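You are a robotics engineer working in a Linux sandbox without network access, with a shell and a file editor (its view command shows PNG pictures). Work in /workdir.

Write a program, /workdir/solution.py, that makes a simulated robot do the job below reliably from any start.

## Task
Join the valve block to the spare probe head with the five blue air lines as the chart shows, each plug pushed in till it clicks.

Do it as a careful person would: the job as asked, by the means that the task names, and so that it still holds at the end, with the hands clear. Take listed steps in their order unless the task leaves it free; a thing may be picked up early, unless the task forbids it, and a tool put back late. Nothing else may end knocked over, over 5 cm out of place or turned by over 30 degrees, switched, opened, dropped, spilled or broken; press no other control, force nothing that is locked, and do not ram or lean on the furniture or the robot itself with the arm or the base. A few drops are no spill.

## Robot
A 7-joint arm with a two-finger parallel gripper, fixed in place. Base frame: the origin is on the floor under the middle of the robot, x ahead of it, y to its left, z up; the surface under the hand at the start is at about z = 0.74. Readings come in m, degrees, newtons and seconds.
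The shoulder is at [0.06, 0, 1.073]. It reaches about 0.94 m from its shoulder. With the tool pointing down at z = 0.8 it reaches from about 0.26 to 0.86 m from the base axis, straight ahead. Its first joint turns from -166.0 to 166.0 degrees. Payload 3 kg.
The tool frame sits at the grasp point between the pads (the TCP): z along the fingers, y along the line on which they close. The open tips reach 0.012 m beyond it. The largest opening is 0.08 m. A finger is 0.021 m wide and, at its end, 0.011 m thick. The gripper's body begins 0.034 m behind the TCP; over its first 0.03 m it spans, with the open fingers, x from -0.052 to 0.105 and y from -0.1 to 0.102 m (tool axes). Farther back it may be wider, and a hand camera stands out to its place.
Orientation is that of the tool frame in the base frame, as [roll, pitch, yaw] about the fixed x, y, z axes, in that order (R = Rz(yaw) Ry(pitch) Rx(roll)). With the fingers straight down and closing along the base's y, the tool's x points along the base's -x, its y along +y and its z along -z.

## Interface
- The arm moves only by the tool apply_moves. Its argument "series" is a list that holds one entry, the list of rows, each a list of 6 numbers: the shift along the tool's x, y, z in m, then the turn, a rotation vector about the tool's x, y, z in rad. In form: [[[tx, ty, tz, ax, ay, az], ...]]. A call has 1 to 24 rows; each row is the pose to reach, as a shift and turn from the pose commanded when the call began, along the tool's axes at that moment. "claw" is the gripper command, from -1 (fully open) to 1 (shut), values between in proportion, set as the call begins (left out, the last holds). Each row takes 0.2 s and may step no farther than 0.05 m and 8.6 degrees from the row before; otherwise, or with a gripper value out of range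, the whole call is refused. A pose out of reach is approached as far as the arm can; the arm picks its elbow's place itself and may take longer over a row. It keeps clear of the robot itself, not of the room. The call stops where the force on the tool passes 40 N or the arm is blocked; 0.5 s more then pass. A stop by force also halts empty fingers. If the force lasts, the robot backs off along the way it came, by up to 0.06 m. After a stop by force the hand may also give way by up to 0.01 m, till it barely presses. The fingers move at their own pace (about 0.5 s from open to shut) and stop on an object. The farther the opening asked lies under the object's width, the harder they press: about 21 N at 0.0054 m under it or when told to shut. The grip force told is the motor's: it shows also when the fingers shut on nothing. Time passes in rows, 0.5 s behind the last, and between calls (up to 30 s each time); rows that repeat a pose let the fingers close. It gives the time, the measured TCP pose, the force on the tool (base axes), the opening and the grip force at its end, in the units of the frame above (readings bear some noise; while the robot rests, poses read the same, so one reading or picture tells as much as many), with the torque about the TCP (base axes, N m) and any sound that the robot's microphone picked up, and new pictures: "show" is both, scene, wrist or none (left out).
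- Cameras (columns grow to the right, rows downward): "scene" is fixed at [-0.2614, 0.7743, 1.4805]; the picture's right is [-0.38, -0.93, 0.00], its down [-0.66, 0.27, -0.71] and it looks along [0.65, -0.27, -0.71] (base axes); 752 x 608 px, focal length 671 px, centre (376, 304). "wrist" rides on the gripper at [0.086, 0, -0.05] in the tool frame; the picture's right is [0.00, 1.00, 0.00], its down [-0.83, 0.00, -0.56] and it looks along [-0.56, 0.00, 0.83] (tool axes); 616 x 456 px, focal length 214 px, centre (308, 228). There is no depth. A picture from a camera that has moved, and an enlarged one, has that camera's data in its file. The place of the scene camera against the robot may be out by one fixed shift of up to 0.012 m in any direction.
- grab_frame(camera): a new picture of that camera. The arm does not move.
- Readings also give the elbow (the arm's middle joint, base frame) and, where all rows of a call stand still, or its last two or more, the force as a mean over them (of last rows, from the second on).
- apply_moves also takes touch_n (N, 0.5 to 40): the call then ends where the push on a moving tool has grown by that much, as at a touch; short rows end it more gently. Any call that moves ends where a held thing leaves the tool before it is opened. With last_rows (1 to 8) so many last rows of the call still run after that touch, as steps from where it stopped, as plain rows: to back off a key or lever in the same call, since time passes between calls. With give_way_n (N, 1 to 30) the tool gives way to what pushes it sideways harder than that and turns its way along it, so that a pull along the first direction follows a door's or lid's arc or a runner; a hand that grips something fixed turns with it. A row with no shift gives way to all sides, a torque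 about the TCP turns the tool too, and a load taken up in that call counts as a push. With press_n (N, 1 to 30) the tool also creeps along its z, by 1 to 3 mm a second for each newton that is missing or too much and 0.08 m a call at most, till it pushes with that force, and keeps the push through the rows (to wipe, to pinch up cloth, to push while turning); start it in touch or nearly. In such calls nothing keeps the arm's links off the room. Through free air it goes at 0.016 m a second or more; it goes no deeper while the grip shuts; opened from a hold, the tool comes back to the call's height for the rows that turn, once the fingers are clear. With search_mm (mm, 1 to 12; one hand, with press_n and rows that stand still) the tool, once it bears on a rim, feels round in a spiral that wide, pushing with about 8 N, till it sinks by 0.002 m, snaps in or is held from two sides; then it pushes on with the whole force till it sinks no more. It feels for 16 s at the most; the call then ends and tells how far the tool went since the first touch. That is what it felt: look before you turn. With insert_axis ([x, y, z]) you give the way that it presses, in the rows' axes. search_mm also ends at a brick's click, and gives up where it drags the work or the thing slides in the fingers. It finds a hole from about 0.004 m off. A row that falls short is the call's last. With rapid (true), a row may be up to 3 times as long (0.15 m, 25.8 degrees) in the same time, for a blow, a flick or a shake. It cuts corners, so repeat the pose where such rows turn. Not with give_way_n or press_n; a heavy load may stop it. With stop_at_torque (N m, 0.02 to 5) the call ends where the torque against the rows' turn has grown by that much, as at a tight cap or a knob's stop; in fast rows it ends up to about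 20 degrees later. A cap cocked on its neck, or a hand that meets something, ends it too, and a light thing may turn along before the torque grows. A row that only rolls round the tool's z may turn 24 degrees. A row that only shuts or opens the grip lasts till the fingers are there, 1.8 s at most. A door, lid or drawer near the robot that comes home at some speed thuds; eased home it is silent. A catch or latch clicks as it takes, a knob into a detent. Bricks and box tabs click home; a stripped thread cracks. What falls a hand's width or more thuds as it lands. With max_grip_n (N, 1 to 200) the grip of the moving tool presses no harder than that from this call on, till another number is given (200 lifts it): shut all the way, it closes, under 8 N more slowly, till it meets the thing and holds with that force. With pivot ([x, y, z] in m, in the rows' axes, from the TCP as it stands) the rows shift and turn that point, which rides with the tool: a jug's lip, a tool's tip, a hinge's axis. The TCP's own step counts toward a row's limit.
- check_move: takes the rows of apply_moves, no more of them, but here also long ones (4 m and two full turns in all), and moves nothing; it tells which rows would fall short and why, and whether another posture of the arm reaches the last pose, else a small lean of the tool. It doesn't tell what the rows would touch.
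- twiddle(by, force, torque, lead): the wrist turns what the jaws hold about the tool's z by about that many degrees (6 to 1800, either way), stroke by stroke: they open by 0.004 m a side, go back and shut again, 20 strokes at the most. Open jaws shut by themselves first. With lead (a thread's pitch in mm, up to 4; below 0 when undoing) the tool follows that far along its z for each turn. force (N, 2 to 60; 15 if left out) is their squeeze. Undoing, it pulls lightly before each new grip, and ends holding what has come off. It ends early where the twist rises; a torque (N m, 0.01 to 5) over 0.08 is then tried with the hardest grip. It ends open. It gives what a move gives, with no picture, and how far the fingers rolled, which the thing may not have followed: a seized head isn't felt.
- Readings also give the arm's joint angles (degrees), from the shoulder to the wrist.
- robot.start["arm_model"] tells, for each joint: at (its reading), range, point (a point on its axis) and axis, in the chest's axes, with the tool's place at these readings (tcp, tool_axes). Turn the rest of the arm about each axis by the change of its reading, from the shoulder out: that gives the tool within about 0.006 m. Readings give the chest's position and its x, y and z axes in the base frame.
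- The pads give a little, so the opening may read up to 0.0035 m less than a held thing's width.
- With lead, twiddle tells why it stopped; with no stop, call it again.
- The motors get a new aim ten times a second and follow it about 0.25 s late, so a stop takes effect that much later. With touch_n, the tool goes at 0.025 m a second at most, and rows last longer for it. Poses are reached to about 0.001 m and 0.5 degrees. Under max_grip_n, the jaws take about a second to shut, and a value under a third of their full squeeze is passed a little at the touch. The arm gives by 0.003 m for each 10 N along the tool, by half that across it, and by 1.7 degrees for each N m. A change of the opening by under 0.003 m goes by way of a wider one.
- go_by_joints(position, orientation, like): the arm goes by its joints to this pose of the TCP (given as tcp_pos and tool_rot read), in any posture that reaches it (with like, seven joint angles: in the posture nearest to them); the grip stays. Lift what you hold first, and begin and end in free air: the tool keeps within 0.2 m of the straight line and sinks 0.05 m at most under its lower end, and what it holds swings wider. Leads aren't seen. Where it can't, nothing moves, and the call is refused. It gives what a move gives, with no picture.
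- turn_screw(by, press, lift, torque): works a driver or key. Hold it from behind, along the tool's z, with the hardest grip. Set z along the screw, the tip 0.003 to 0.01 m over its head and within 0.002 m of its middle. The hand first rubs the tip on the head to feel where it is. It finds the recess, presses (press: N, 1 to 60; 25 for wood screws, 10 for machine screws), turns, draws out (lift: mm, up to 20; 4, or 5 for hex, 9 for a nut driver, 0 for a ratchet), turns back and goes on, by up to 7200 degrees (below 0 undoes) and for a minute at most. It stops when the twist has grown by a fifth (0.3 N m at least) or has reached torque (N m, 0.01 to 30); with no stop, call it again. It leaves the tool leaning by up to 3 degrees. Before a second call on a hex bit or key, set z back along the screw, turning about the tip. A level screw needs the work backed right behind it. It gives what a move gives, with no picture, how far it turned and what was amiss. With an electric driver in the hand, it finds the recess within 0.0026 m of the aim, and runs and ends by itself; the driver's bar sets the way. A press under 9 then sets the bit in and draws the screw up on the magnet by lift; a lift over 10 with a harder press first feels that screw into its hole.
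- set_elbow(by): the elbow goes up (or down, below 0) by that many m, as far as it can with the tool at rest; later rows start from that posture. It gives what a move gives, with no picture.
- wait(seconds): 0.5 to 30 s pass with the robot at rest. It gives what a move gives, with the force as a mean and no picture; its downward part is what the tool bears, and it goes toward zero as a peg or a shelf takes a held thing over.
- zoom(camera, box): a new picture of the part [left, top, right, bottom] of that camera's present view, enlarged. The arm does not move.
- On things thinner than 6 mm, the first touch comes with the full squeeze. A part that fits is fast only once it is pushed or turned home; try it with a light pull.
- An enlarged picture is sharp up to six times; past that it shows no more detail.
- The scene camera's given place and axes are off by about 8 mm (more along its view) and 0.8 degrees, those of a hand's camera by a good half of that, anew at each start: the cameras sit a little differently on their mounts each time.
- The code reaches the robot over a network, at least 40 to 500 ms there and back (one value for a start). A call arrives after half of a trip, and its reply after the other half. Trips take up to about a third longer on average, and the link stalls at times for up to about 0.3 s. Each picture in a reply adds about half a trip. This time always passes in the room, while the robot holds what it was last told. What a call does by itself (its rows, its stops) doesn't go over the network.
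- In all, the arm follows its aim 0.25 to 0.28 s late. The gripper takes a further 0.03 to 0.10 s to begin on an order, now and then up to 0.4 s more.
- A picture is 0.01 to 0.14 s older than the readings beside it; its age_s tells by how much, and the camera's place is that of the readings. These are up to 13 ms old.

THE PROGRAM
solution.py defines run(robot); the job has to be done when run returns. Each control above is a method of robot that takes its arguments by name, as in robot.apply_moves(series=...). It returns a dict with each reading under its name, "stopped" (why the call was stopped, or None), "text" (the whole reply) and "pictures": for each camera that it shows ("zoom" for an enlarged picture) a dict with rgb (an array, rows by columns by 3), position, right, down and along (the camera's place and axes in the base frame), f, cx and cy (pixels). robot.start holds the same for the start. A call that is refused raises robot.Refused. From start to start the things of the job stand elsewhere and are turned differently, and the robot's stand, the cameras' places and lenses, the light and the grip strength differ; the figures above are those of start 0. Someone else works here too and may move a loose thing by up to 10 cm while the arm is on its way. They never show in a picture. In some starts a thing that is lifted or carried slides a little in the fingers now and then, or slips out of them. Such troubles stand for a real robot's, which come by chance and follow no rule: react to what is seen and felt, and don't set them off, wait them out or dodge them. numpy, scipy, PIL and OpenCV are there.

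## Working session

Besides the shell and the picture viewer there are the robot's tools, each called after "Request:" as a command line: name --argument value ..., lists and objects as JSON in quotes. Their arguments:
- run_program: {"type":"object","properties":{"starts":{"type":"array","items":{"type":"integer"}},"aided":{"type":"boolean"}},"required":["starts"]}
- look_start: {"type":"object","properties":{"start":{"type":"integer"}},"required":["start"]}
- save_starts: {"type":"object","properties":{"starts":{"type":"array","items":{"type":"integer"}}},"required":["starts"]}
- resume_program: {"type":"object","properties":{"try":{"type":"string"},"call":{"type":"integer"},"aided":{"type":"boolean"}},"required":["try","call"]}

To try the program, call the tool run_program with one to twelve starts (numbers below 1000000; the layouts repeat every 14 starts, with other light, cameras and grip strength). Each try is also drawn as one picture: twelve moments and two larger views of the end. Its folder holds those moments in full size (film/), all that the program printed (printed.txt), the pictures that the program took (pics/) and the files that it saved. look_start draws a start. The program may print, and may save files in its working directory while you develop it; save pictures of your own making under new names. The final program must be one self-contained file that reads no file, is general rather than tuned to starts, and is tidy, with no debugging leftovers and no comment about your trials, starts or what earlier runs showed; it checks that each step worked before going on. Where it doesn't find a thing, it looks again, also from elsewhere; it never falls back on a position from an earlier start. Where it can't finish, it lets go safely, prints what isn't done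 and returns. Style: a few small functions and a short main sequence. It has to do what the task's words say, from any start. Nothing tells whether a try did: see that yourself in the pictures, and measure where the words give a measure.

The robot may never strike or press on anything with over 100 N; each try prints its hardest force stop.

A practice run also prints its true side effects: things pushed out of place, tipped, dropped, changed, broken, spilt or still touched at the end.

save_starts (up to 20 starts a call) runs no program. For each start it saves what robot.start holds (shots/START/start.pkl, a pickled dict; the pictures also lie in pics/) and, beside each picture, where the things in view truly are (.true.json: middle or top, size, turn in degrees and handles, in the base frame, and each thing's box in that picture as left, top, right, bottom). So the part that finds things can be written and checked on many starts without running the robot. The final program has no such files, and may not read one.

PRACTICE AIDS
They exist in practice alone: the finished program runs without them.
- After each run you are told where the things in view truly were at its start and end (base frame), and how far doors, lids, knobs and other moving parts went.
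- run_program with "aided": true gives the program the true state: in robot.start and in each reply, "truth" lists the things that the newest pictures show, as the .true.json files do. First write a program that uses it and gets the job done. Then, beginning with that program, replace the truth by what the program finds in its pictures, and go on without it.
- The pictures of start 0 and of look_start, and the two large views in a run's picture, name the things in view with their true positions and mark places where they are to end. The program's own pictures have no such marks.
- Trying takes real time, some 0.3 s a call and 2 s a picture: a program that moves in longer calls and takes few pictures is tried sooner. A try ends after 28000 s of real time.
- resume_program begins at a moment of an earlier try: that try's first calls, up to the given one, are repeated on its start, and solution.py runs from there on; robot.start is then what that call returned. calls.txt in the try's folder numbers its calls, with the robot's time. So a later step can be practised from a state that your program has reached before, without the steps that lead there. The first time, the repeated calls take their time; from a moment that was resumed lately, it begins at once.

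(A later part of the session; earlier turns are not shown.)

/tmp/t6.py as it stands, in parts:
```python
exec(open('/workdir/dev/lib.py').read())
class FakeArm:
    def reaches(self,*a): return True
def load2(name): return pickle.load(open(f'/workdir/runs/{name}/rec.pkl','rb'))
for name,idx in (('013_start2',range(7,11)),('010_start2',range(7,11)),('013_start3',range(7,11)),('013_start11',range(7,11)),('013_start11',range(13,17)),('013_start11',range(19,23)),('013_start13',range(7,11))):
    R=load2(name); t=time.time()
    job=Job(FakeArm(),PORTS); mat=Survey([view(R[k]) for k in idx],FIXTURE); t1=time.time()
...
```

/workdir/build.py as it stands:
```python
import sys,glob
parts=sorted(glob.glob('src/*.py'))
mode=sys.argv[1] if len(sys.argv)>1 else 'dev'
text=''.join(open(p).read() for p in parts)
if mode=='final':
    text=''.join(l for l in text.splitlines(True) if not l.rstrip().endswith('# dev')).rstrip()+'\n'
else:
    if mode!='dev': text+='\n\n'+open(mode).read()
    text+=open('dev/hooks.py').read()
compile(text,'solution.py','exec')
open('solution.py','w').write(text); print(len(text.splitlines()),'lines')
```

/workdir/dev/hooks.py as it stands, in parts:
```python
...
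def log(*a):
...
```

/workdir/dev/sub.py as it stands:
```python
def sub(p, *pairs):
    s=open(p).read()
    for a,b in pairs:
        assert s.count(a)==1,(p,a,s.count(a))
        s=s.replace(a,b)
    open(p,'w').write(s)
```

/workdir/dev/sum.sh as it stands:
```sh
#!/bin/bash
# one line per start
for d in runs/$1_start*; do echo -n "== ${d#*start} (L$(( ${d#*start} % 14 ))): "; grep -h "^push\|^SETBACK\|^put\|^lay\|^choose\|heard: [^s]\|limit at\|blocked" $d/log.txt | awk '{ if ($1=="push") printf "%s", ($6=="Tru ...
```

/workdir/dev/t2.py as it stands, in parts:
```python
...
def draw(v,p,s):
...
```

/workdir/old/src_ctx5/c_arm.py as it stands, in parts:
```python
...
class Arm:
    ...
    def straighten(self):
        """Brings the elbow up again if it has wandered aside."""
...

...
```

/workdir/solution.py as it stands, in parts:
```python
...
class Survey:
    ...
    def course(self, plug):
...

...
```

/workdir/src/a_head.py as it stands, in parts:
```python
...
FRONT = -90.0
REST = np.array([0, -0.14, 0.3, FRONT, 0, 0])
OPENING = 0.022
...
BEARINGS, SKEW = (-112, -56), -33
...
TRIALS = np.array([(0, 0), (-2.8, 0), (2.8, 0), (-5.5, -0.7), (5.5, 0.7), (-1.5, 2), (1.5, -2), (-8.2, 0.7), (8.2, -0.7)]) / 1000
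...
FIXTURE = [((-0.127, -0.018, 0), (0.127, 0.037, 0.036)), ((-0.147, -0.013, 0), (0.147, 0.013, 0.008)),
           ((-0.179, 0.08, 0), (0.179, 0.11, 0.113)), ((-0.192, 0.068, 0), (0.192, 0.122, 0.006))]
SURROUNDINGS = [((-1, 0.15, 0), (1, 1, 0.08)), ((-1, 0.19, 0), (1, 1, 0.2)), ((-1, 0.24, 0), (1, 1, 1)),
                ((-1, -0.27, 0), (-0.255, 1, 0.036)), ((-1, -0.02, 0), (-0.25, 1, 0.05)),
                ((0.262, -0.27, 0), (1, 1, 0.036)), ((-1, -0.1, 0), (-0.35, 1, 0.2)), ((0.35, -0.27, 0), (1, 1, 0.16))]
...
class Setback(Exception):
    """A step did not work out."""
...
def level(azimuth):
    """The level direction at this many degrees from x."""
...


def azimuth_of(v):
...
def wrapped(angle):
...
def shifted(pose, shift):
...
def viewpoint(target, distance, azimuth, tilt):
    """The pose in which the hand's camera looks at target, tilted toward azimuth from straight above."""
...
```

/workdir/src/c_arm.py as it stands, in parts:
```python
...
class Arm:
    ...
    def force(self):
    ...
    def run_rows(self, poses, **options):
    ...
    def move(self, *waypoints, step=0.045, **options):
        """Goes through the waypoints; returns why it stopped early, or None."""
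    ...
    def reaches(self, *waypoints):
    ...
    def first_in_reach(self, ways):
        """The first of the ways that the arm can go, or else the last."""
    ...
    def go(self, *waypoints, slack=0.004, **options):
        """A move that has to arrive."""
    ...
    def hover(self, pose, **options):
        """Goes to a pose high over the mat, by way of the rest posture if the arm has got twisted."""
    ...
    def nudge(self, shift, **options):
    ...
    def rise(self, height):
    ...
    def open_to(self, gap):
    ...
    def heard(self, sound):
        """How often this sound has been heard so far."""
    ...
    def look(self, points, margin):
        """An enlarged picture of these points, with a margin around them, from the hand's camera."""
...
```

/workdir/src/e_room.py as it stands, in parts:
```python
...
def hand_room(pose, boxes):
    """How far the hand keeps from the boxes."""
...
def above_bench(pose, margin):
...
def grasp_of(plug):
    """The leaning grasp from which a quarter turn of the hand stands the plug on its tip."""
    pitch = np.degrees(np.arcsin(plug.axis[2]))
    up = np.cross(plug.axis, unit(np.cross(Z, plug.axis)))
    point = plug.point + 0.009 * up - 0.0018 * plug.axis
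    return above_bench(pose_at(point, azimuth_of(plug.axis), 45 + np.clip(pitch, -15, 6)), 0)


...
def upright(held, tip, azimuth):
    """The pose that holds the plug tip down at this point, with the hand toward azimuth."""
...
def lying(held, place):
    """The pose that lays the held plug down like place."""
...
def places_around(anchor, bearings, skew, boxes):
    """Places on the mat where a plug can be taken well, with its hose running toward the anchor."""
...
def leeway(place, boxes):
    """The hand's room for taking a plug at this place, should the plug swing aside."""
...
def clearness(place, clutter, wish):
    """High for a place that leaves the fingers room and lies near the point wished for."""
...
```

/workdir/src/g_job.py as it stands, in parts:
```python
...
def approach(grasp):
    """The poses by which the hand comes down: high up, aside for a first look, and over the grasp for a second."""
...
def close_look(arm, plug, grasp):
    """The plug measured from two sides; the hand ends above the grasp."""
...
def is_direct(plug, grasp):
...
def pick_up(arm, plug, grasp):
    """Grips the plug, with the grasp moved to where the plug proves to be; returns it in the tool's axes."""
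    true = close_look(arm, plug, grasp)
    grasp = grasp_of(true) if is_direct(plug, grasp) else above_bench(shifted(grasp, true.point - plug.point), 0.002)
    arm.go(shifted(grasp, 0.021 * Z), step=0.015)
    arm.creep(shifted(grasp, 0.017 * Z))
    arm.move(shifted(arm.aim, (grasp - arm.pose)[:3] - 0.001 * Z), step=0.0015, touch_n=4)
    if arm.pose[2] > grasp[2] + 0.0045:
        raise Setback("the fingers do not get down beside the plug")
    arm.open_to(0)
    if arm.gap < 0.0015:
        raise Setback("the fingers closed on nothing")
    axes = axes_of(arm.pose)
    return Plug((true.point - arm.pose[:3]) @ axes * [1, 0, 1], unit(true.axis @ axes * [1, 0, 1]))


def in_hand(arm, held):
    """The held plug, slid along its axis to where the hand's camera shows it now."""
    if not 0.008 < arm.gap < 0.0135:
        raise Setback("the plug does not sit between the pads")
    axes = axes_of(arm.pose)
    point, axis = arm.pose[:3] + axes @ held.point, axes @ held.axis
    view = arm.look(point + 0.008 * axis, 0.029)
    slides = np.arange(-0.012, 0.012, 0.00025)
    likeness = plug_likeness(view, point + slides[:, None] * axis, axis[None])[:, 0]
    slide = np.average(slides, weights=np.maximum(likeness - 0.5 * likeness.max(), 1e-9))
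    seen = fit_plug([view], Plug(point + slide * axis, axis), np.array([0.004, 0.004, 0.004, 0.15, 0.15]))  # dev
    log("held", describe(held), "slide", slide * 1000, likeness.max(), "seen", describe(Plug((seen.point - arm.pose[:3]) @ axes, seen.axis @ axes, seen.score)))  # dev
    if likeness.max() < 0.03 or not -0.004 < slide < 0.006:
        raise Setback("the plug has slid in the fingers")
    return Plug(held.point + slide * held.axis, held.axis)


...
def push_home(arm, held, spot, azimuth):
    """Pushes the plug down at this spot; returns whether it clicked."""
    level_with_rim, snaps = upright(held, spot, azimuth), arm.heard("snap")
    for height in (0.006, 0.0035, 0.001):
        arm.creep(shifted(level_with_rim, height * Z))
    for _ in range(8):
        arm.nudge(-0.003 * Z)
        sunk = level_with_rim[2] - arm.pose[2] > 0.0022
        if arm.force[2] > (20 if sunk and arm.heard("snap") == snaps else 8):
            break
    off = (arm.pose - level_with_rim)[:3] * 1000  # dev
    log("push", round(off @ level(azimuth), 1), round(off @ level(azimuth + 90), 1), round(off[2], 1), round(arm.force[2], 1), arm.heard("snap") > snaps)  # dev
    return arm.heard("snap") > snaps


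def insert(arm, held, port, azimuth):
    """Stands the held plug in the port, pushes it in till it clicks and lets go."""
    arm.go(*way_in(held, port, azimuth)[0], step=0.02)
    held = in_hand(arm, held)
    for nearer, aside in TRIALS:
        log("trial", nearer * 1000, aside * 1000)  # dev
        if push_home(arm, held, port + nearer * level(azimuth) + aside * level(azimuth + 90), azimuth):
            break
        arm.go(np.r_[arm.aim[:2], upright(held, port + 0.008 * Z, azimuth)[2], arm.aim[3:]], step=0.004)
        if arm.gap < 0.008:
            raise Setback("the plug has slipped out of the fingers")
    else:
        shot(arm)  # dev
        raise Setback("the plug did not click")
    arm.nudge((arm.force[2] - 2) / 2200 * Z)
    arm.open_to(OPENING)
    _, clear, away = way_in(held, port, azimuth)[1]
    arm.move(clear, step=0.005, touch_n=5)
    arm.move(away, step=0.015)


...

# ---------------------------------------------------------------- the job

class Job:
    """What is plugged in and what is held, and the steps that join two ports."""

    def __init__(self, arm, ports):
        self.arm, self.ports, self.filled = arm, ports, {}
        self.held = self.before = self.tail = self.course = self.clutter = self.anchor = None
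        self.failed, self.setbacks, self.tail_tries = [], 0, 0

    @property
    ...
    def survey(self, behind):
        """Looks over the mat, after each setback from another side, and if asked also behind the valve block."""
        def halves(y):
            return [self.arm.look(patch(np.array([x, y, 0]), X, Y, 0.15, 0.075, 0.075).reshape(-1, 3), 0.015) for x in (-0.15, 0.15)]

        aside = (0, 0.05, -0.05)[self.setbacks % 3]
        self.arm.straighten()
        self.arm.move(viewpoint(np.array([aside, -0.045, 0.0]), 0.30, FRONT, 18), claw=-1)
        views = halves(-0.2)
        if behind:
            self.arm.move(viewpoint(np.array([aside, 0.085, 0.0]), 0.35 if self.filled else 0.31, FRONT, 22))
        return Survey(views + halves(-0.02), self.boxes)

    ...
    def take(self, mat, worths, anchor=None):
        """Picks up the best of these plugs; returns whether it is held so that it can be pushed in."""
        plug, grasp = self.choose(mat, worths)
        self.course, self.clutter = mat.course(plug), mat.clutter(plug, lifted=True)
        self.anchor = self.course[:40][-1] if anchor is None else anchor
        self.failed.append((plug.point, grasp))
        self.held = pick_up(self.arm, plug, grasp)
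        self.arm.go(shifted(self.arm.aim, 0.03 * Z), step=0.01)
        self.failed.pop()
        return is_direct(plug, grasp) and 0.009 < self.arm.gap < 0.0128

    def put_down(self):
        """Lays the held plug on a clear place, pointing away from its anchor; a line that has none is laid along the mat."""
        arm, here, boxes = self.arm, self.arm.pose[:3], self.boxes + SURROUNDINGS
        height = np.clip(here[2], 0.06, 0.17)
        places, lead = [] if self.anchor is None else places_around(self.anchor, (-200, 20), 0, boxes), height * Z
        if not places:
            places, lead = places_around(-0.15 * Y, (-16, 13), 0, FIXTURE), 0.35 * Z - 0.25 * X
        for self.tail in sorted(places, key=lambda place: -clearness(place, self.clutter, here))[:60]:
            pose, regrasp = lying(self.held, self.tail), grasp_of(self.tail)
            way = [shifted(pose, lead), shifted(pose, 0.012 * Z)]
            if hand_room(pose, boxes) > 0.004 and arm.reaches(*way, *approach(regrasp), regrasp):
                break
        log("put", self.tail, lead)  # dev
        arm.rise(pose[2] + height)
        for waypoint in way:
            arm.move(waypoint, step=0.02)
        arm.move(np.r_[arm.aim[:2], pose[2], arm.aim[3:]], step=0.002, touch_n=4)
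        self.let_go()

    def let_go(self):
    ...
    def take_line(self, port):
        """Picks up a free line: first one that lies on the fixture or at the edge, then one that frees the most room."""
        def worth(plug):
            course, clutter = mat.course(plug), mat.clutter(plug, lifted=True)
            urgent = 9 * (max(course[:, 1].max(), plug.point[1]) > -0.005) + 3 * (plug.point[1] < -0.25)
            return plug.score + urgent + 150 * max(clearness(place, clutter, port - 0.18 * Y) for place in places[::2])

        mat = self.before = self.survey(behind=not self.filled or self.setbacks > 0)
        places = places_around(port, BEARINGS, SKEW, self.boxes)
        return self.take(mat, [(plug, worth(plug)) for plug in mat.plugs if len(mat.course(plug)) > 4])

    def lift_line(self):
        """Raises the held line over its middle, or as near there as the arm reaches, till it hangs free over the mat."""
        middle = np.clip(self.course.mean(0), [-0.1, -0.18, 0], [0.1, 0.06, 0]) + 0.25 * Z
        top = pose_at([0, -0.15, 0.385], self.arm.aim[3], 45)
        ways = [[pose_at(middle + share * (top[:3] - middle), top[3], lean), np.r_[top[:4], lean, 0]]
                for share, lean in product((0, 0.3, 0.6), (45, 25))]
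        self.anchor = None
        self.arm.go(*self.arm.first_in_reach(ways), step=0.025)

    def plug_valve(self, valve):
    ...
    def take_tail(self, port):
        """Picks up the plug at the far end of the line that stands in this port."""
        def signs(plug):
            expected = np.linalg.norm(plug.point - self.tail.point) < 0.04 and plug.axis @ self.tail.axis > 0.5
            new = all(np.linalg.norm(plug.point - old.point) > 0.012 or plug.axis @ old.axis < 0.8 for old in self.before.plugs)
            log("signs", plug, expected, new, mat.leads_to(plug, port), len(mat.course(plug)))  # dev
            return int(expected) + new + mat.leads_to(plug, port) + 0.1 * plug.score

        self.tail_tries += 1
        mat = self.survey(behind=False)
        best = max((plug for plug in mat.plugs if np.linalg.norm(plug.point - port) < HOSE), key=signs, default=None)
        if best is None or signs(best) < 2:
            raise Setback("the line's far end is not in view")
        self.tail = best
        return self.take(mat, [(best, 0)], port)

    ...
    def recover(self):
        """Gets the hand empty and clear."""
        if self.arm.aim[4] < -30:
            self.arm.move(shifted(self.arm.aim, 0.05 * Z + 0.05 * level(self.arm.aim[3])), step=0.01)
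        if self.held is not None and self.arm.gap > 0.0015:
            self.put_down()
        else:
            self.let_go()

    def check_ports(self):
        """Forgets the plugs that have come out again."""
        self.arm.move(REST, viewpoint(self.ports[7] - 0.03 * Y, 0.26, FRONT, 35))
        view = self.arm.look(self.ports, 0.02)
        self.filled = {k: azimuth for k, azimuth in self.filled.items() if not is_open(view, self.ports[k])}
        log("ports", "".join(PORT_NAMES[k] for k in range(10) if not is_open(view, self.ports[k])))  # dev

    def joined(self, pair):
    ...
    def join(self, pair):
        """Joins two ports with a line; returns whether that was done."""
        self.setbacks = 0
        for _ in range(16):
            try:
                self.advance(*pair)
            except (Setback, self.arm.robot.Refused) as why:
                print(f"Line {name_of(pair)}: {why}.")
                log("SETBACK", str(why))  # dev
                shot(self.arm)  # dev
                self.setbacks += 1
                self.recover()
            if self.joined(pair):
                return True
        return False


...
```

View /workdir/v/a.png

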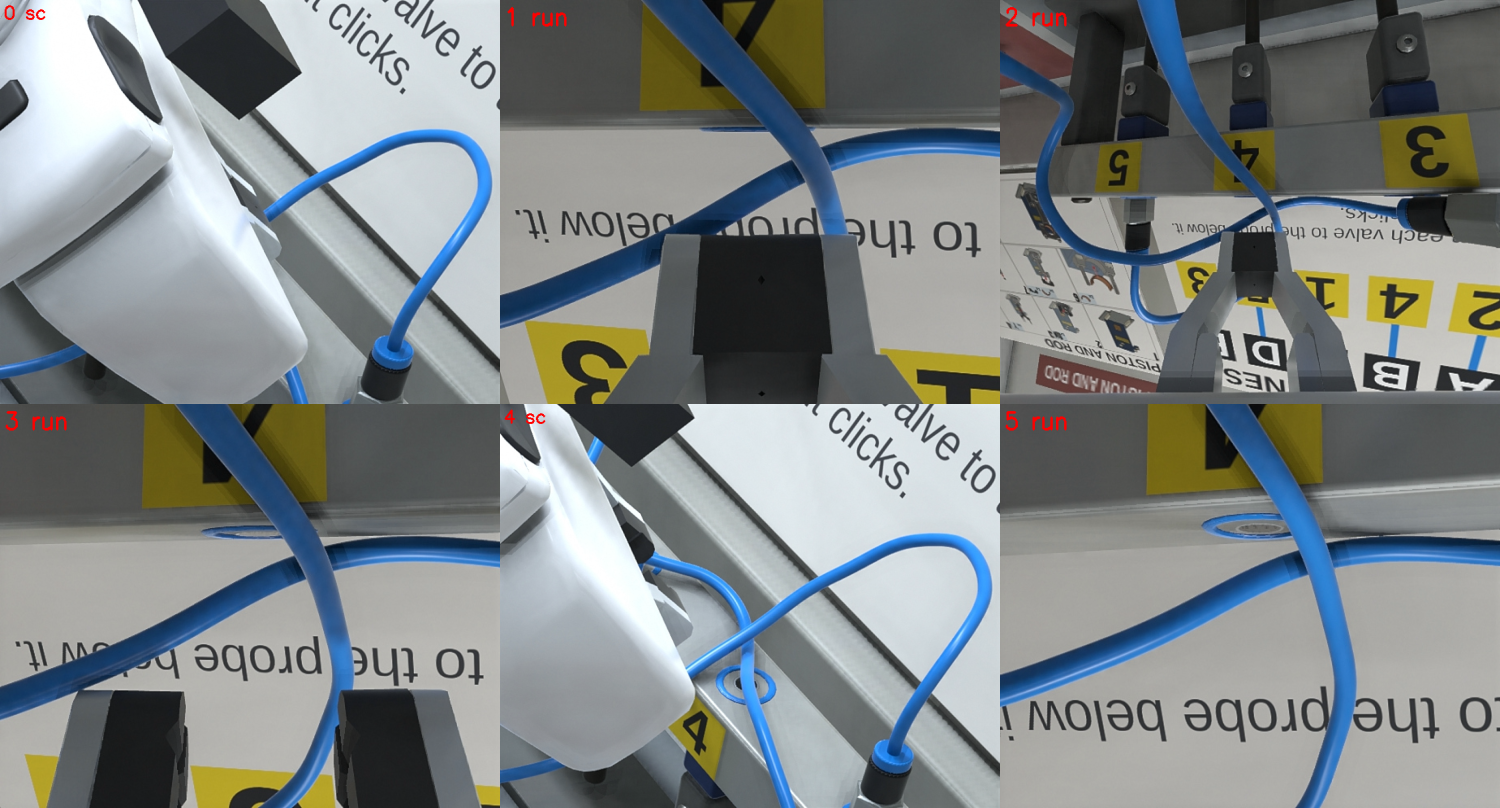

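```bash
cd /workdir && python - <<'EOF'
exec(open('dev/sub.py').read())
sub('src/e_room.py',('0.009 * up - 0.0018 * plug.axis','0.009 * up - 0.0022 * plug.axis'))
sub('src/g_job.py',
('''    true = close_look(arm, plug, grasp)
    grasp = grasp_of(true) if is_direct(plug, grasp) else above_bench(shifted(grasp, true.point - plug.point), 0.002)
''','''    true, direct = close_look(arm, plug, grasp), is_direct(plug, grasp)
    grasp = grasp_of(true) if direct else above_bench(shifted(grasp, true.point - plug.point), 0.002)
'''),
('''    arm.open_to(0)
    if arm.gap < 0.0015:
''','''    arm.open_to(0)
    if direct and arm.gap > 0.0113:  # the pads touch the nut
        log("regrip", arm.gap)  # dev
        arm.open_to(OPENING)
        arm.nudge(-0.002 * level(grasp[3]))
        arm.open_to(0)
    if arm.gap < 0.0015:
'''),
('''    slides = np.arange(-0.012, 0.012, 0.00025)
''','''    slides = np.arange(-0.009, 0.0065, 0.00025)
'''),
('''    slide = np.average(slides, weights=np.maximum(likeness - 0.5 * likeness.max(), 1e-9))
''','''    clear = likeness.max() > max(0.03, 1.5 * likeness[-1])
    slide = np.average(slides, weights=np.maximum(likeness - 0.5 * likeness.max(), 0)) if clear else 0
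'''),
('''    if likeness.max() < 0.03 or not -0.004 < slide < 0.006:
        raise''','''    if held.point @ held.axis + slide < -0.003:
        raise'''),
('''    level_with_rim, snaps = upright(held, spot, azimuth), arm.heard("snap")
''','''    def clicked():
        return arm.heard("snap") > snaps

    level_with_rim, snaps = upright(held, spot, azimuth), arm.heard("snap")
'''),
('''        sunk = level_with_rim[2] - arm.pose[2] > 0.0022
        if arm.force[2] > (20 if sunk and arm.heard("snap") == snaps else 8):
            break
''','''        sunk = level_with_rim[2] - arm.pose[2] > 0.0022
        if sunk and not clicked() and arm.force[2] > 13:
            log("wiggle")  # dev
            arm.look(spot + 0.012 * Z, 0.04)  # dev
            arm.run_rows([shifted(arm.aim, 0.0017 * level(angle)) for angle in np.arange(0.0, 540, 45)] + [arm.aim] * 3)
        if arm.force[2] > (19 if sunk and not clicked() else 8):
            break
'''),
('''round(arm.force[2], 1), arm.heard("snap") > snaps)  # dev
    return arm.heard("snap") > snaps
''','''round(arm.force[2], 1), clicked())  # dev
    return clicked()
'''),
('''    held = in_hand(arm, held)
    for nearer, aside in TRIALS:
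''','''    for nearer, aside in TRIALS:
        held = in_hand(arm, held)
'''),
('''port + 0.008 * Z, azimuth)[2], arm.aim[3:]], step=0.004)
        if arm.gap < 0.008:
            raise Setback("the plug has slipped out of the fingers")
''','''port + 0.01 * Z, azimuth)[2], arm.aim[3:]], step=0.004)
'''),
('''        self.held = self.before = self.tail = self.course = self.clutter = self.anchor = None
        self.failed, self.setbacks, self.tail_tries = [], 0, 0
''','''        self.held = self.taken = self.grip = self.before = self.tail = self.course = self.clutter = self.anchor = None
        self.failed, self.caught, self.left, self.setbacks, self.tail_tries = [], [], [], 0, 0
'''),
('''        self.arm.straighten()
        self.arm.move(viewpoint(np.array([aside, -0.045''','''        self.arm.hover(viewpoint(np.array([aside, -0.045'''),
('''        self.held = pick_up(self.arm, plug, grasp)
        self.arm.go(shifted(self.arm.aim, 0.03 * Z), step=0.01)
''','''        self.held = pick_up(self.arm, plug, grasp)
        self.taken, self.grip = plug, self.arm.aim
        self.draw(shifted(self.grip, 0.03 * Z))
'''),
('''    def put_down(self):
        """Lays the held plug on a clear place, pointing away from its anchor; a line that has none is laid along the mat."""
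        arm, here, boxes = self.arm, self.arm.pose[:3], self.boxes + SURROUNDINGS
        height = np.clip(here[2], 0.06, 0.17)
        places, lead = [] if self.anchor is None else places_around(self.anchor, (-200, 20), 0, boxes), height * Z
        if not places:
            places, lead = places_around(-0.15 * Y, (-16, 13), 0, FIXTURE), 0.35 * Z - 0.25 * X
        for self.tail in sorted(places, key=lambda place: -clearness(place, self.clutter, here))[:60]:
            pose, regrasp = lying(self.held, self.tail), grasp_of(self.tail)
            way = [shifted(pose, lead), shifted(pose, 0.012 * Z)]
            if hand_room(pose, boxes) > 0.004 and arm.reaches(*way, *approach(regrasp), regrasp):
                break
        log("put", self.tail, lead)  # dev
        arm.rise(pose[2] + height)
        for waypoint in way:
            arm.move(waypoint, step=0.02)
        arm.move(np.r_[arm.aim[:2], pose[2], arm.aim[3:]], step=0.002, touch_n=4)
        self.let_go()
''','''    def draw(self, *waypoints):
        """Moves the held line with a light pull; one that holds fast is laid back where it was taken."""
        self.arm.move(*waypoints, step=0.01, touch_n=5 + 3 * times_near(self.caught, self.taken.point))
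        if "force" in (self.arm.reply["stopped"] or ""):
            self.caught.append(self.taken.point)
            self.set_down(self.grip)
            raise Setback("the line is caught")
        if self.arm.gap < 0.0015:
            raise Setback("the line has slipped out of the fingers")

    def put_down(self):
        """Lays the held plug on a clear place, pointing away from its anchor; a line that has none is laid along the mat."""
        def merit(place):
            room = clearness(place, self.clutter, here) + min(leeway(place, self.boxes), 0.012)
            return room - 0.01 * times_near(self.left, place.point)

        arm, here, places = self.arm, self.arm.pose[:3], []
        lead = np.clip(here[2], 0.06, 0.17) * Z
        self.left.append(self.taken.point)
        if self.anchor is not None:
            skew = wrapped(azimuth_of(self.taken.axis) - azimuth_of(self.taken.point - self.anchor))
            places = places_around(self.anchor, (-200, 20), np.clip(skew, SKEW, -SKEW), self.boxes)
        if not places:
            places, lead = places_around(-0.15 * Y, (-16, 13), 0, FIXTURE), 0.35 * Z - 0.25 * X
        for self.tail in sorted(places, key=merit, reverse=True)[:80]:
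            pose, regrasp = lying(self.held, self.tail), grasp_of(self.tail)
            if (hand_room(pose, self.boxes + SURROUNDINGS) > 0.004
                    and arm.reaches(shifted(pose, lead), pose, *approach(regrasp), regrasp)):
                break
        else:
            self.tail, pose = self.taken, self.grip
        log("put", self.tail, lead)  # dev
        self.draw(np.r_[here[:2], max(here[2], min(pose[2] + lead[2], 0.19)), arm.aim[3:]], shifted(pose, lead))
        self.set_down(pose)

    def set_down(self, pose):
        self.arm.move(shifted(pose, 0.012 * Z), step=0.01, touch_n=6)
        self.arm.move(np.r_[self.arm.aim[:2], pose[2], self.arm.aim[3:]], step=0.002, touch_n=4)
        self.let_go()
'''),
('''            return plug.score + urgent + 150 * max(clearness(place, clutter, port - 0.18 * Y) for place in places[::2])
''','''            room = max(clearness(place, clutter, port - 0.18 * Y) for place in places[::2])
            return plug.score + urgent + 150 * room - 20 * min(times_near(self.caught, plug.point), 1)
'''),
('''        self.arm.go(*self.arm.first_in_reach(ways), step=0.025)
''','''        self.draw(*self.arm.first_in_reach(ways))
'''),
('''self.tail.point) < 0.04 and plug.axis''','''self.tail.point) < 0.07 and plug.axis'''),
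('''        if best is None or signs(best) < 2:
''','''        if best is None or signs(best) < 2:
            self.tail_tries += 1
'''),
('''        if self.held is not None and self.arm.gap > 0.0015:
            self.put_down()
        else:
            self.let_go()
''','''        try:
            if self.held is not None and self.arm.gap > 0.0015:
                return self.put_down()
        except Setback as why:
            print(f"While laying a line down: {why}.")
        self.let_go()
'''),
('''        self.arm.move(REST, viewpoint(self.ports[7] - 0.03 * Y, 0.26, FRONT, 35))
''','''        self.arm.move(REST)
        self.arm.hover(viewpoint(self.ports[7] - 0.03 * Y, 0.26, FRONT, 35))
'''),
('''        self.setbacks = 0
        for _ in range(16):
''','''        self.setbacks, self.left = 0, []
        for _ in range(16):
'''),
('''            if self.joined(pair):
                return True
        return False
''','''            if self.joined(pair) or times_near(self.caught, self.taken.point if self.taken else Z) > 3:
                break
        return self.joined(pair)
'''),
('''# ---------------------------------------------------------------- the job

''','''# ---------------------------------------------------------------- the job

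def times_near(points, point):
    return sum(np.linalg.norm(point - other) < 0.03 for other in points)


'''))
EOF
sed -n '/def join(/,/^def name_of/p' src/g_job.py
```

```text
    def join(self, pair):
        """Joins two ports with a line; returns whether that was done."""
        self.setbacks, self.left = 0, []
        for _ in range(16):
            try:
                self.advance(*pair)
            except (Setback, self.arm.robot.Refused) as why:
                print(f"Line {name_of(pair)}: {why}.")
                log("SETBACK", str(why))  # dev
                shot(self.arm)  # dev
                self.setbacks += 1
                self.recover()
            if self.joined(pair) or times_near(self.caught, self.taken.point if self.taken else Z) > 3:
                break
        return self.joined(pair)


def name_of(pair):
```

```bash
cd /workdir && python - <<'EOF'
exec(open('dev/sub.py').read())
sub('src/g_job.py',
('''            if self.joined(pair) or times_near(self.caught, self.taken.point if self.taken else Z) > 3:
                break
        return self.joined(pair)
''','''            if self.joined(pair):
                return True
        return False
'''),
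('''        return self.take(mat, [(plug, worth(plug)) for plug in mat.plugs if len(mat.course(plug)) > 4])
''','''        free = [plug for plug in mat.plugs if len(mat.course(plug)) > 4 and times_near(self.caught, plug.point) < 4]
        return self.take(mat, [(plug, worth(plug)) for plug in free])
'''))
sub('dev/sum.sh',('grep -h "^push','grep -h "^regrip\\|^wiggle\\|^push'),('else if ($1=="put")','else if ($1=="regrip") printf "r"; else if ($1=="wiggle") printf "w"; else if ($1=="put")'))
EOF
python build.py && python -m pyflakes solution.py 2>/dev/null | head; timeout 900 python /tmp/t6.py 2>&1 | grep -v "^survey\|^worths" | cut -c1-160; nproc
```

```text
1180 lines
choose Plug([-184.     7.     6.3],az-170,ax[-0.98 -0.17  0.  ],s0.82) [-0.1969  0.0037  0.0213 10.     15.     12.    ] 13.818
room 0.010042068603852067 0.0060081661819896826
013_start2 3.5 2.9
choose Plug([-184.     7.     6.3],az-170,ax[-0.98 -0.17  0.  ],s0.80) [-0.1969  0.0037  0.0213 10.     15.     12.    ] 13.7945
room 0.010042068603852067 0.0060081661819896826
010_start2 4.4 2.9
choose Plug([ 189.  -148.     6.3],az-10,ax[ 0.98 -0.17  0.  ],s0.97) direct 17.129
room 0.021545391125991145 0.05498352903008624
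013_start3 2.5 3.1
choose Plug([ -40.  -132.     6.3],az-50,ax[ 0.64 -0.77  0.  ],s0.91) [ -0.0577  -0.1128   0.0217 -60.     -20.     -12.    ] 14.8123
room 0.030784575261706585 0.12754488219631896
013_start11 3.3 4.0
choose Plug([ -97.  -173.     6.3],az-90,ax[-0. -1.  0.],s0.90) direct 19.2659
room 0.037595781458853894 0.05598605342474851
013_start11 3.1 3.8
choose Plug([-121.  -192.     6.3],az-90,ax[-0. -1.  0.],s0.90) direct 19.4265
room 0.05230774187416632 0.03400000000000003
013_start11 2.9 2.6
choose Plug([ -12.  -263.     6.3],az-100,ax[-0.17 -0.98  0.  ],s0.89) direct 12.1646
room 0.10400803637276917 0.14815578625248613
013_start13 2.5 2.5
2
```

Request:
run_program --starts '[26,27,29,30,31,32,33,28,39]'

```text
start 26: the program ran to its end; ended at 720 s after 395 calls; force stops 0; side effects: none; picture: runs/025_start26/film.png
truly, at the start (base frame, m): blue air line middle [0.198, 0.378, 0.743]; air line plug middle [0.076, 0.494, 0.746], turned 139.0 degrees; air line plug middle [0.313, 0.254, 0.746], turned 134.0 degrees; blue air line middle [0.146, 0.457, 0.743]; air line plug middle [0.009, 0.553, 0.746], turned 131.0 degrees; air line plug middle [0.273, 0.347, 0.746], turned 129.0 degrees; blue air line middle [0.172, 0.574, 0.744]; air line plug middle [0.093, 0.722, 0.746], turned 107.0 degrees; air line plug middle [0.245, 0.424, 0.746], turned 153.0 degrees; blue air line middle [0.254, 0.432, 0.744]; air line plug middle [0.15, 0.562, 0.747], turned -42.0 degrees; air line plug middle [0.334, 0.284, 0.746], turned 105.0 degrees; blue air line middle [0.187, 0.551, 0.743]; air line plug middle [0.04, 0.634, 0.746], turned 146.0 degrees; air line plug middle [0.333, 0.467, 0.746], turned 134.0 degrees; rod cap middle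 [0.411, 0.261, 0.754], turned -45.0 degrees
truly, at the end (base frame, m): blue air line middle [0.401, 0.591, 0.876]; air line plug middle [0.333, 0.543, 0.785], turned 23.0 degrees; air line plug middle [0.457, 0.554, 0.862], turned -149.0 degrees; blue air line middle [0.407, 0.573, 0.866]; air line plug middle [0.367, 0.51, 0.785], turned -5.0 degrees; air line plug middle [0.367, 0.645, 0.863], turned -88.0 degrees; blue air line middle [0.354, 0.6, 0.857]; air line plug middle [0.411, 0.599, 0.862], turned 93.0 degrees; air line plug middle [0.265, 0.611, 0.785], turned -166.0 degrees; blue air line middle [0.315, 0.647, 0.857]; air line plug middle [0.276, 0.735, 0.862], turned 89.0 degrees; air line plug middle [0.299, 0.577, 0.786], turned 178.0 degrees; blue air line middle [0.312, 0.667, 0.866]; air line plug middle [0.231, 0.645, 0.786], turned 12.0 degrees; air line plug middle [0.32, 0.689, 0.865], turned -92.0 degrees; spring retainer middle [-0.038, 0.618, 0.757], turned -45.0 degrees
All five lines are joined.
real time 1026

start 27: the program ran to its end; ended at 11 s after 13 calls; force stops 0; side effects: none; picture: runs/025_start27/film.png
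truly, at the start (base frame, m): blue air line middle [0.017, 0.456, 0.743]; air line plug middle [-0.101, 0.576, 0.746], turned 138.0 degrees; air line plug middle [0.131, 0.331, 0.746], turned 129.0 degrees; blue air line middle [0.049, 0.5, 0.743]; air line plug middle [-0.079, 0.611, 0.746], turned 136.0 degrees; air line plug middle [0.172, 0.384, 0.746], turned 130.0 degrees; blue air line middle [0.02, 0.586, 0.743]; air line plug middle [-0.1, 0.705, 0.746], turned 132.0 degrees; air line plug middle [0.136, 0.463, 0.746], turned 127.0 degrees; blue air line middle [0.15, 0.555, 0.743]; air line plug middle [0.021, 0.662, 0.746], turned 127.0 degrees; air line plug middle [0.275, 0.442, 0.746], turned 114.0 degrees; blue air line middle [0.036, 0.599, 0.746]; air line plug middle [0.007, 0.746, 0.746], turned 134.0 degrees; air line plug middle [-0.041, 0.464, 0.746], turned -135.0 degrees
truly, at the end (base frame, m): blue air line middle [0.017, 0.456, 0.743]; air line plug middle [-0.101, 0.576, 0.746], turned 138.0 degrees; air line plug middle [0.131, 0.331, 0.746], turned 129.0 degrees; blue air line middle [0.049, 0.5, 0.743]; air line plug middle [-0.079, 0.611, 0.746], turned 136.0 degrees; air line plug middle [0.172, 0.384, 0.746], turned 130.0 degrees; blue air line middle [0.02, 0.586, 0.743]; air line plug middle [-0.1, 0.705, 0.746], turned 132.0 degrees; air line plug middle [0.136, 0.463, 0.746], turned 127.0 degrees; blue air line middle [0.15, 0.555, 0.743]; air line plug middle [0.021, 0.662, 0.746], turned 127.0 degrees; air line plug middle [0.275, 0.442, 0.746], turned 114.0 degrees; blue air line middle [0.036, 0.599, 0.746]; air line plug middle [0.007, 0.746, 0.746], turned 134.0 degrees; air line plug middle [-0.041, 0.464, 0.746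], turned -135.0 degrees; spring retainer middle [-0.18, 0.689, 0.757], turned -45.0 degrees
Looking again: the valve block and the probe head are not in view.
Looking again: the valve block and the probe head are not in view.
Not done, no line is joined: the valve block and the probe head are not in view.
real time 25

start 29: the program ran to its end; ended at 813 s after 443 calls; force stops 0; side effects: none; picture: runs/025_start29/film.png
truly, at the start (base frame, m): blue air line middle [0.052, 0.526, 0.743]; air line plug middle [-0.068, 0.644, 0.746], turned 133.0 degrees; air line plug middle [0.169, 0.404, 0.746], turned 127.0 degrees; blue air line middle [0.112, 0.51, 0.743]; air line plug middle [-0.005, 0.632, 0.746], turned 131.0 degrees; air line plug middle [0.225, 0.384, 0.746], turned 125.0 degrees; blue air line middle [0.135, 0.551, 0.743]; air line plug middle [0.014, 0.669, 0.746], turned 133.0 degrees; air line plug middle [0.252, 0.429, 0.746], turned 127.0 degrees; blue air line middle [0.126, 0.643, 0.743]; air line plug middle [0.031, 0.782, 0.746], turned 121.0 degrees; air line plug middle [0.216, 0.5, 0.746], turned 116.0 degrees; blue air line middle [0.2, 0.619, 0.743]; air line plug middle [0.079, 0.737, 0.746], turned 132.0 degrees; air line plug middle [0.316, 0.496, 0.746], turned 127.0 degrees; spring retainer middle [-0.109, 0.689, 0.757], turned -45.0 degrees
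truly, at the end (base frame, m): blue air line middle [0.351, 0.648, 0.872]; air line plug middle [0.387, 0.625, 0.862], turned 94.0 degrees; air line plug middle [0.263, 0.614, 0.785], turned 175.0 degrees; blue air line middle [0.337, 0.663, 0.865]; air line plug middle [0.297, 0.58, 0.785], turned 12.0 degrees; air line plug middle [0.296, 0.715, 0.861], turned -93.0 degrees; blue air line middle [0.255, 0.739, 0.866]; air line plug middle [0.229, 0.648, 0.786], turned -1.0 degrees; air line plug middle [0.205, 0.806, 0.861], turned -91.0 degrees; blue air line middle [0.269, 0.701, 0.896]; air line plug middle [0.341, 0.67, 0.861], turned 90.0 degrees; air line plug middle [0.195, 0.682, 0.785], turned -171.0 degrees; blue air line middle [0.221, 0.773, 0.879]; air line plug middle [0.161, 0.716, 0.785], turned 13.0 degrees; air line plug middle [0.251, 0.761, 0.861], turned -96.0 degrees; spring retainer middle [-0.109, 0.689, 0.757], turned -45.0 degrees
All five lines are joined.
real time 1129

start 30: the program ran to its end; ended at 1097 s after 645 calls; force stops 1, the hardest at 40 N; side effects: none; picture: runs/025_start30/film.png
truly, at the start (base frame, m): blue air line middle [0.003, 0.46, 0.743]; air line plug middle [-0.117, 0.579, 0.746], turned 132.0 degrees; air line plug middle [0.119, 0.338, 0.746], turned 127.0 degrees; blue air line middle [0.07, 0.468, 0.743]; air line plug middle [-0.042, 0.594, 0.746], turned 129.0 degrees; air line plug middle [0.177, 0.338, 0.746], turned 123.0 degrees; blue air line middle [0.043, 0.537, 0.743]; air line plug middle [-0.075, 0.658, 0.746], turned 132.0 degrees; air line plug middle [0.157, 0.413, 0.746], turned 126.0 degrees; blue air line middle [0.099, 0.558, 0.743]; air line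 plug middle [-0.028, 0.669, 0.746], turned 136.0 degrees; air line plug middle [0.222, 0.442, 0.746], turned 130.0 degrees; blue air line middle [0.196, 0.651, 0.743]; air line plug middle [0.061, 0.753, 0.746], turned 31.0 degrees; air line plug middle [0.327, 0.545, 0.747], turned -77.0 degrees; connecting rod middle [0.413, 0.404, 0.75], turned -45.0 degrees
truly, at the end (base frame, m): blue air line middle [0.211, 0.681, 0.87]; air line plug middle [0.169, 0.77, 0.863], turned 87.0 degrees; air line plug middle [0.193, 0.613, 0.785], turned -162.0 degrees; blue air line middle [0.319, 0.566, 0.85]; air line plug middle [0.228, 0.579, 0.786], turned 12.0 degrees; air line plug middle [0.351, 0.589, 0.861], turned -100.0 degrees; blue air line middle [0.288, 0.599, 0.858]; air line plug middle [0.261, 0.68, 0.862], turned 98.0 degrees; air line plug middle [0.261, 0.545, 0.785], turned -172.0 degrees; blue air line middle [0.253, 0.64, 0.86]; air line plug middle [0.159, 0.647, 0.785], turned 3.0 degrees; air line plug middle [0.306, 0.635, 0.862], turned -87.0 degrees; blue air line middle [0.197, 0.652, 0.743]; air line plug middle [0.075, 0.768, 0.748], turned 33.0 degrees; air line plug middle [0.324, 0.541, 0.746], turned -37.0 degrees; spring retainer middle [-0.144, 0.653, 0.757], turned -45.0 degrees
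Line E-3: the line is caught.
Line A-2: the line has slipped out of the fingers.
Line A-2: the line is caught.
Line A-2: the fingers closed on nothing.
Line A-2: the fingers closed on nothing.
Line A-2: the line has slipped out of the fingers.
Line A-2: the fingers closed on nothing.
Line A-2: the fingers closed on nothing.
Line A-2: the fingers closed on nothing.
Line A-2: the fingers closed on nothing.
Line A-2: the fingers closed on nothing.
Line A-2: the fingers closed on nothing.
Line A-2: the fingers closed on nothing.
Line A-2: no plug lies where it can be taken.
Line A-2: no plug lies where it can be taken.
Line A-2: no plug lies where it can be taken.
Line A-2: the fingers closed on nothing.
Not done: A-2.
real time 1391

start 31: the program ran to its end; ended at 859 s after 458 calls; force stops 0; side effects: none; picture: runs/025_start31/film.png
truly, at the start (base frame, m): blue air line middle [0.356, 0.266, 0.743]; air line plug middle [0.353, 0.435, 0.746], turned 90.0 degrees; air line plug middle [0.356, 0.097, 0.746], turned 85.0 degrees; blue air line middle [0.319, 0.174, 0.743]; air line plug middle [0.319, 0.343, 0.746], turned 87.0 degrees; air line plug middle [0.313, 0.005, 0.746], turned 81.0 degrees; blue air line middle [0.448, 0.136, 0.762]; air line plug middle [0.574, 0.223, 0.753], turned 167.0 degrees; air line plug middle [0.369, -0.002, 0.746], turned 39.0 degrees; blue air line middle [0.418, 0.19, 0.743]; air line plug middle [0.411, 0.359, 0.746], turned 90.0 degrees; air line plug middle [0.42, 0.021, 0.746], turned 85.0 degrees; blue air line middle [0.44, 0.257, 0.743]; air line plug middle [0.432, 0.426, 0.746], turned 90.0 degrees; air line plug middle [0.443, 0.089, 0.746], turned 84.0 degrees; rod cap middle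 [0.375, -0.106, 0.754], turned -90.0 degrees
truly, at the end (base frame, m): blue air line middle [0.602, 0.128, 0.882]; air line plug middle [0.614, 0.069, 0.862], turned 35.0 degrees; air line plug middle [0.52, 0.149, 0.785], turned 151.0 degrees; blue air line middle [0.569, 0.235, 0.864]; air line plug middle [0.615, 0.324, 0.861], turned 47.0 degrees; air line plug middle [0.52, 0.197, 0.785], turned 149.0 degrees; blue air line middle [0.573, 0.118, 0.86]; air line plug middle [0.615, 0.197, 0.862], turned 45.0 degrees; air line plug middle [0.52, 0.101, 0.785], turned 148.0 degrees; blue air line middle [0.577, 0.175, 0.863]; air line plug middle [0.615, 0.132, 0.861], turned 52.0 degrees; air line plug middle [0.52, 0.245, 0.785], turned 148.0 degrees; blue air line middle [0.596, 0.306, 0.882]; air line plug middle [0.614, 0.261, 0.862], turned 46.0 degrees; air line plug middle [0.52, 0.293, 0.785], turned 154.0 degrees; spring retainer middle [0.31, 0.464, 0.757], turned -90.0 degrees
All five lines are joined.
real time 1210

start 32: the program ran to its end; ended at 752 s after 430 calls; force stops 0; side effects: none; picture: runs/025_start32/film.png
truly, at the start (base frame, m): blue air line middle [0.153, 0.475, 0.743]; air line plug middle [0.032, 0.593, 0.746], turned 133.0 degrees; air line plug middle [0.27, 0.353, 0.746], turned 127.0 degrees; blue air line middle [0.207, 0.475, 0.743]; air line plug middle [0.081, 0.588, 0.746], turned 135.0 degrees; air line plug middle [0.328, 0.357, 0.746], turned 129.0 degrees; blue air line middle [0.22, 0.52, 0.743]; air line plug middle [0.097, 0.636, 0.746], turned 134.0 degrees; air line plug middle [0.339, 0.4, 0.746], turned 128.0 degrees; blue air line middle [0.271, 0.519, 0.743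]; air line plug middle [0.148, 0.634, 0.746], turned 134.0 degrees; air line plug middle [0.39, 0.399, 0.746], turned 128.0 degrees; blue air line middle [0.228, 0.583, 0.743]; air line plug middle [0.096, 0.687, 0.746], turned 139.0 degrees; air line plug middle [0.357, 0.473, 0.746], turned 133.0 degrees; bearing shell middle [0.394, 0.257, 0.75], turned -45.0 degrees
truly, at the end (base frame, m): blue air line middle [0.439, 0.626, 0.876]; air line plug middle [0.492, 0.589, 0.862], turned 88.0 degrees; air line plug middle [0.369, 0.579, 0.785], turned -177.0 degrees; blue air line middle [0.445, 0.613, 0.86]; air line plug middle [0.402, 0.545, 0.785], turned 13.0 degrees; air line plug middle [0.403, 0.68, 0.862], turned -91.0 degrees; blue air line middle [0.355, 0.692, 0.858]; air line plug middle [0.312, 0.77, 0.862], turned 87.0 degrees; air line plug middle [0.335, 0.613, 0.785], turned -166.0 degrees; blue air line middle [0.306, 0.741, 0.886]; air line plug middle [0.355, 0.725, 0.864], turned 76.0 degrees; air line plug middle [0.267, 0.681, 0.785], turned -163.0 degrees; blue air line middle [0.398, 0.641, 0.861]; air line plug middle [0.3, 0.647, 0.786], turned 16.0 degrees; air line plug middle [0.447, 0.634, 0.862], turned -88.0 degrees; spring retainer middle [-0.003, 0.653, 0.757], turned -45.0 degrees
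All five lines are joined.
real time 1057

start 33: the program ran to its end; ended at 760 s after 441 calls; force stops 0; side effects: none; picture: runs/025_start33/film.png
truly, at the start (base frame, m): blue air line middle [0.066, 0.501, 0.743]; air line plug middle [-0.037, 0.633, 0.746], turned 132.0 degrees; air line plug middle [0.156, 0.361, 0.746], turned 124.0 degrees; blue air line middle [0.133, 0.407, 0.744]; air line plug middle [0.024, 0.535, 0.747], turned -12.0 degrees; air line plug middle [0.242, 0.279, 0.746], turned 88.0 degrees; blue air line middle [0.132, 0.48, 0.743]; air line plug middle [0.01, 0.598, 0.746], turned 133.0 degrees; air line plug middle [0.249, 0.359, 0.746], turned 123.0 degrees; blue air line middle [0.192, 0.467, 0.743]; air line plug middle [0.069, 0.583, 0.746], turned 134.0 degrees; air line plug middle [0.31, 0.347, 0.746], turned 128.0 degrees; blue air line middle [0.248, 0.521, 0.743]; air line plug middle [0.116, 0.627, 0.746], turned 143.0 degrees; air line plug middle [0.38, 0.415, 0.746], turned 143.0 degrees; air line chart middle [0.403, 0.767, 0.953], turned -44.0 degrees
truly, at the end (base frame, m): blue air line middle [0.327, 0.583, 0.889]; air line plug middle [0.387, 0.554, 0.862], turned 87.0 degrees; air line plug middle [0.263, 0.543, 0.785], turned -173.0 degrees; blue air line middle [0.317, 0.61, 0.864]; air line plug middle [0.296, 0.645, 0.862], turned 93.0 degrees; air line plug middle [0.297, 0.51, 0.785], turned -155.0 degrees; blue air line middle [0.253, 0.673, 0.867]; air line plug middle [0.229, 0.578, 0.786], turned 18.0 degrees; air line plug middle [0.205, 0.735, 0.861], turned -93.0 degrees; blue air line middle [0.269, 0.63, 0.896]; air line plug middle [0.341, 0.599,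 0.863], turned 88.0 degrees; air line plug middle [0.195, 0.612, 0.786], turned -167.0 degrees; blue air line middle [0.2, 0.706, 0.886]; air line plug middle [0.251, 0.69, 0.861], turned 92.0 degrees; air line plug middle [0.161, 0.645, 0.786], turned -165.0 degrees; spring retainer middle [-0.109, 0.618, 0.757], turned -45.0 degrees
All five lines are joined.
real time 1135

start 28: the program ran to its end; ended at 748 s after 453 calls; force stops 0; side effects: none; picture: runs/025_start28/film.png
truly, at the start (base frame, m): blue air line middle [0.216, 0.482, 0.743]; air line plug middle [0.096, 0.601, 0.746], turned 132.0 degrees; air line plug middle [0.33, 0.358, 0.746], turned 126.0 degrees; blue air line middle [0.285, 0.466, 0.743]; air line plug middle [0.179, 0.598, 0.746], turned 126.0 degrees; air line plug middle [0.385, 0.331, 0.746], turned 120.0 degrees; blue air line middle [0.234, 0.566, 0.743]; air line plug middle [0.12, 0.69, 0.746], turned 130.0 degrees; air line plug middle [0.345, 0.438, 0.746], turned 124.0 degrees; blue air line middle [0.275, 0.612, 0.743]; air line plug middle [0.152, 0.728, 0.746], turned 134.0 degrees; air line plug middle [0.393, 0.492, 0.746], turned 128.0 degrees; blue air line middle [0.295, 0.654, 0.743]; air line plug middle [0.168, 0.765, 0.746], turned 136.0 degrees; air line plug middle [0.418, 0.539, 0.746], turned 130.0 degrees; bearing shell middle [0.429, 0.292, 0.75], turned -45.0 degrees
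truly, at the end (base frame, m): blue air line middle [0.391, 0.724, 0.862]; air line plug middle [0.347, 0.806, 0.861], turned 94.0 degrees; air line plug middle [0.37, 0.648, 0.785], turned -178.0 degrees; blue air line middle [0.476, 0.665, 0.866]; air line plug middle [0.437, 0.715, 0.861], turned 72.0 degrees; air line plug middle [0.438, 0.58, 0.785], turned -162.0 degrees; blue air line middle [0.469, 0.657, 0.886]; air line plug middle [0.528, 0.625, 0.862], turned 92.0 degrees; air line plug middle [0.404, 0.614, 0.785], turned -167.0 degrees; blue air line middle [0.42, 0.716, 0.876]; air line plug middle [0.483, 0.67, 0.861], turned 91.0 degrees; air line plug middle [0.337, 0.682, 0.786], turned -164.0 degrees; blue air line middle [0.382, 0.749, 0.873]; air line plug middle [0.302, 0.716, 0.785], turned 13.0 degrees; air line plug middle [0.393, 0.761, 0.862], turned -91.0 degrees; spring retainer middle [0.033, 0.689, 0.757], turned -45.0 degrees
All five lines are joined.
real time 1092

start 39: the program ran to its end; ended at 997 s after 578 calls; force stops 0; side effects: none; picture: runs/025_start39/film.png
truly, at the start (base frame, m): blue air line middle [0.113, 0.498, 0.743]; air line plug middle [-0.012, 0.611, 0.746], turned 135.0 degrees; air line plug middle [0.234, 0.381, 0.746], turned 129.0 degrees; blue air line middle [0.151, 0.591, 0.743]; air line plug middle [0.065, 0.737, 0.747], turned 123.0 degrees; air line plug middle [0.232, 0.443, 0.747], turned 120.0 degrees; blue air line middle [0.238, 0.711, 0.81]; air line plug middle [0.349, 0.81, 0.831], turned 127.0 degrees; air line plug middle [0.178, 0.575, 0.749], turned -17.0 degrees; blue air line middle [0.177, 0.578, 0.744]; air line plug middle [0.036, 0.67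, 0.746], turned 15.0 degrees; air line plug middle [0.312, 0.479, 0.746], turned 92.0 degrees; blue air line middle [0.26, 0.595, 0.743]; air line plug middle [0.143, 0.716, 0.746], turned 131.0 degrees; air line plug middle [0.373, 0.469, 0.746], turned 125.0 degrees; bearing shell middle [0.358, 0.292, 0.75], turned -45.0 degrees
truly, at the end (base frame, m): blue air line middle [0.312, 0.713, 0.868]; air line plug middle [0.276, 0.806, 0.861], turned 89.0 degrees; air line plug middle [0.299, 0.648, 0.785], turned -168.0 degrees; blue air line middle [0.4, 0.656, 0.885]; air line plug middle [0.457, 0.625, 0.862], turned 91.0 degrees; air line plug middle [0.333, 0.614, 0.785], turned -166.0 degrees; blue air line middle [0.404, 0.639, 0.854]; air line plug middle [0.367, 0.715, 0.861], turned -151.0 degrees; air line plug middle [0.368, 0.58, 0.786], turned 28.0 degrees; blue air line middle [0.273, 0.777, 0.886]; air line plug middle [0.321, 0.76, 0.863], turned 87.0 degrees; air line plug middle [0.231, 0.716, 0.785], turned -170.0 degrees; blue air line middle [0.343, 0.704, 0.893]; air line plug middle [0.412, 0.67, 0.861], turned 89.0 degrees; air line plug middle [0.265, 0.682, 0.786], turned -170.0 degrees; spring retainer middle [-0.038, 0.689, 0.757], turned -45.0 degrees
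Line E-3: the plug is unclear from close by.
All five lines are joined.
real time 1434
```

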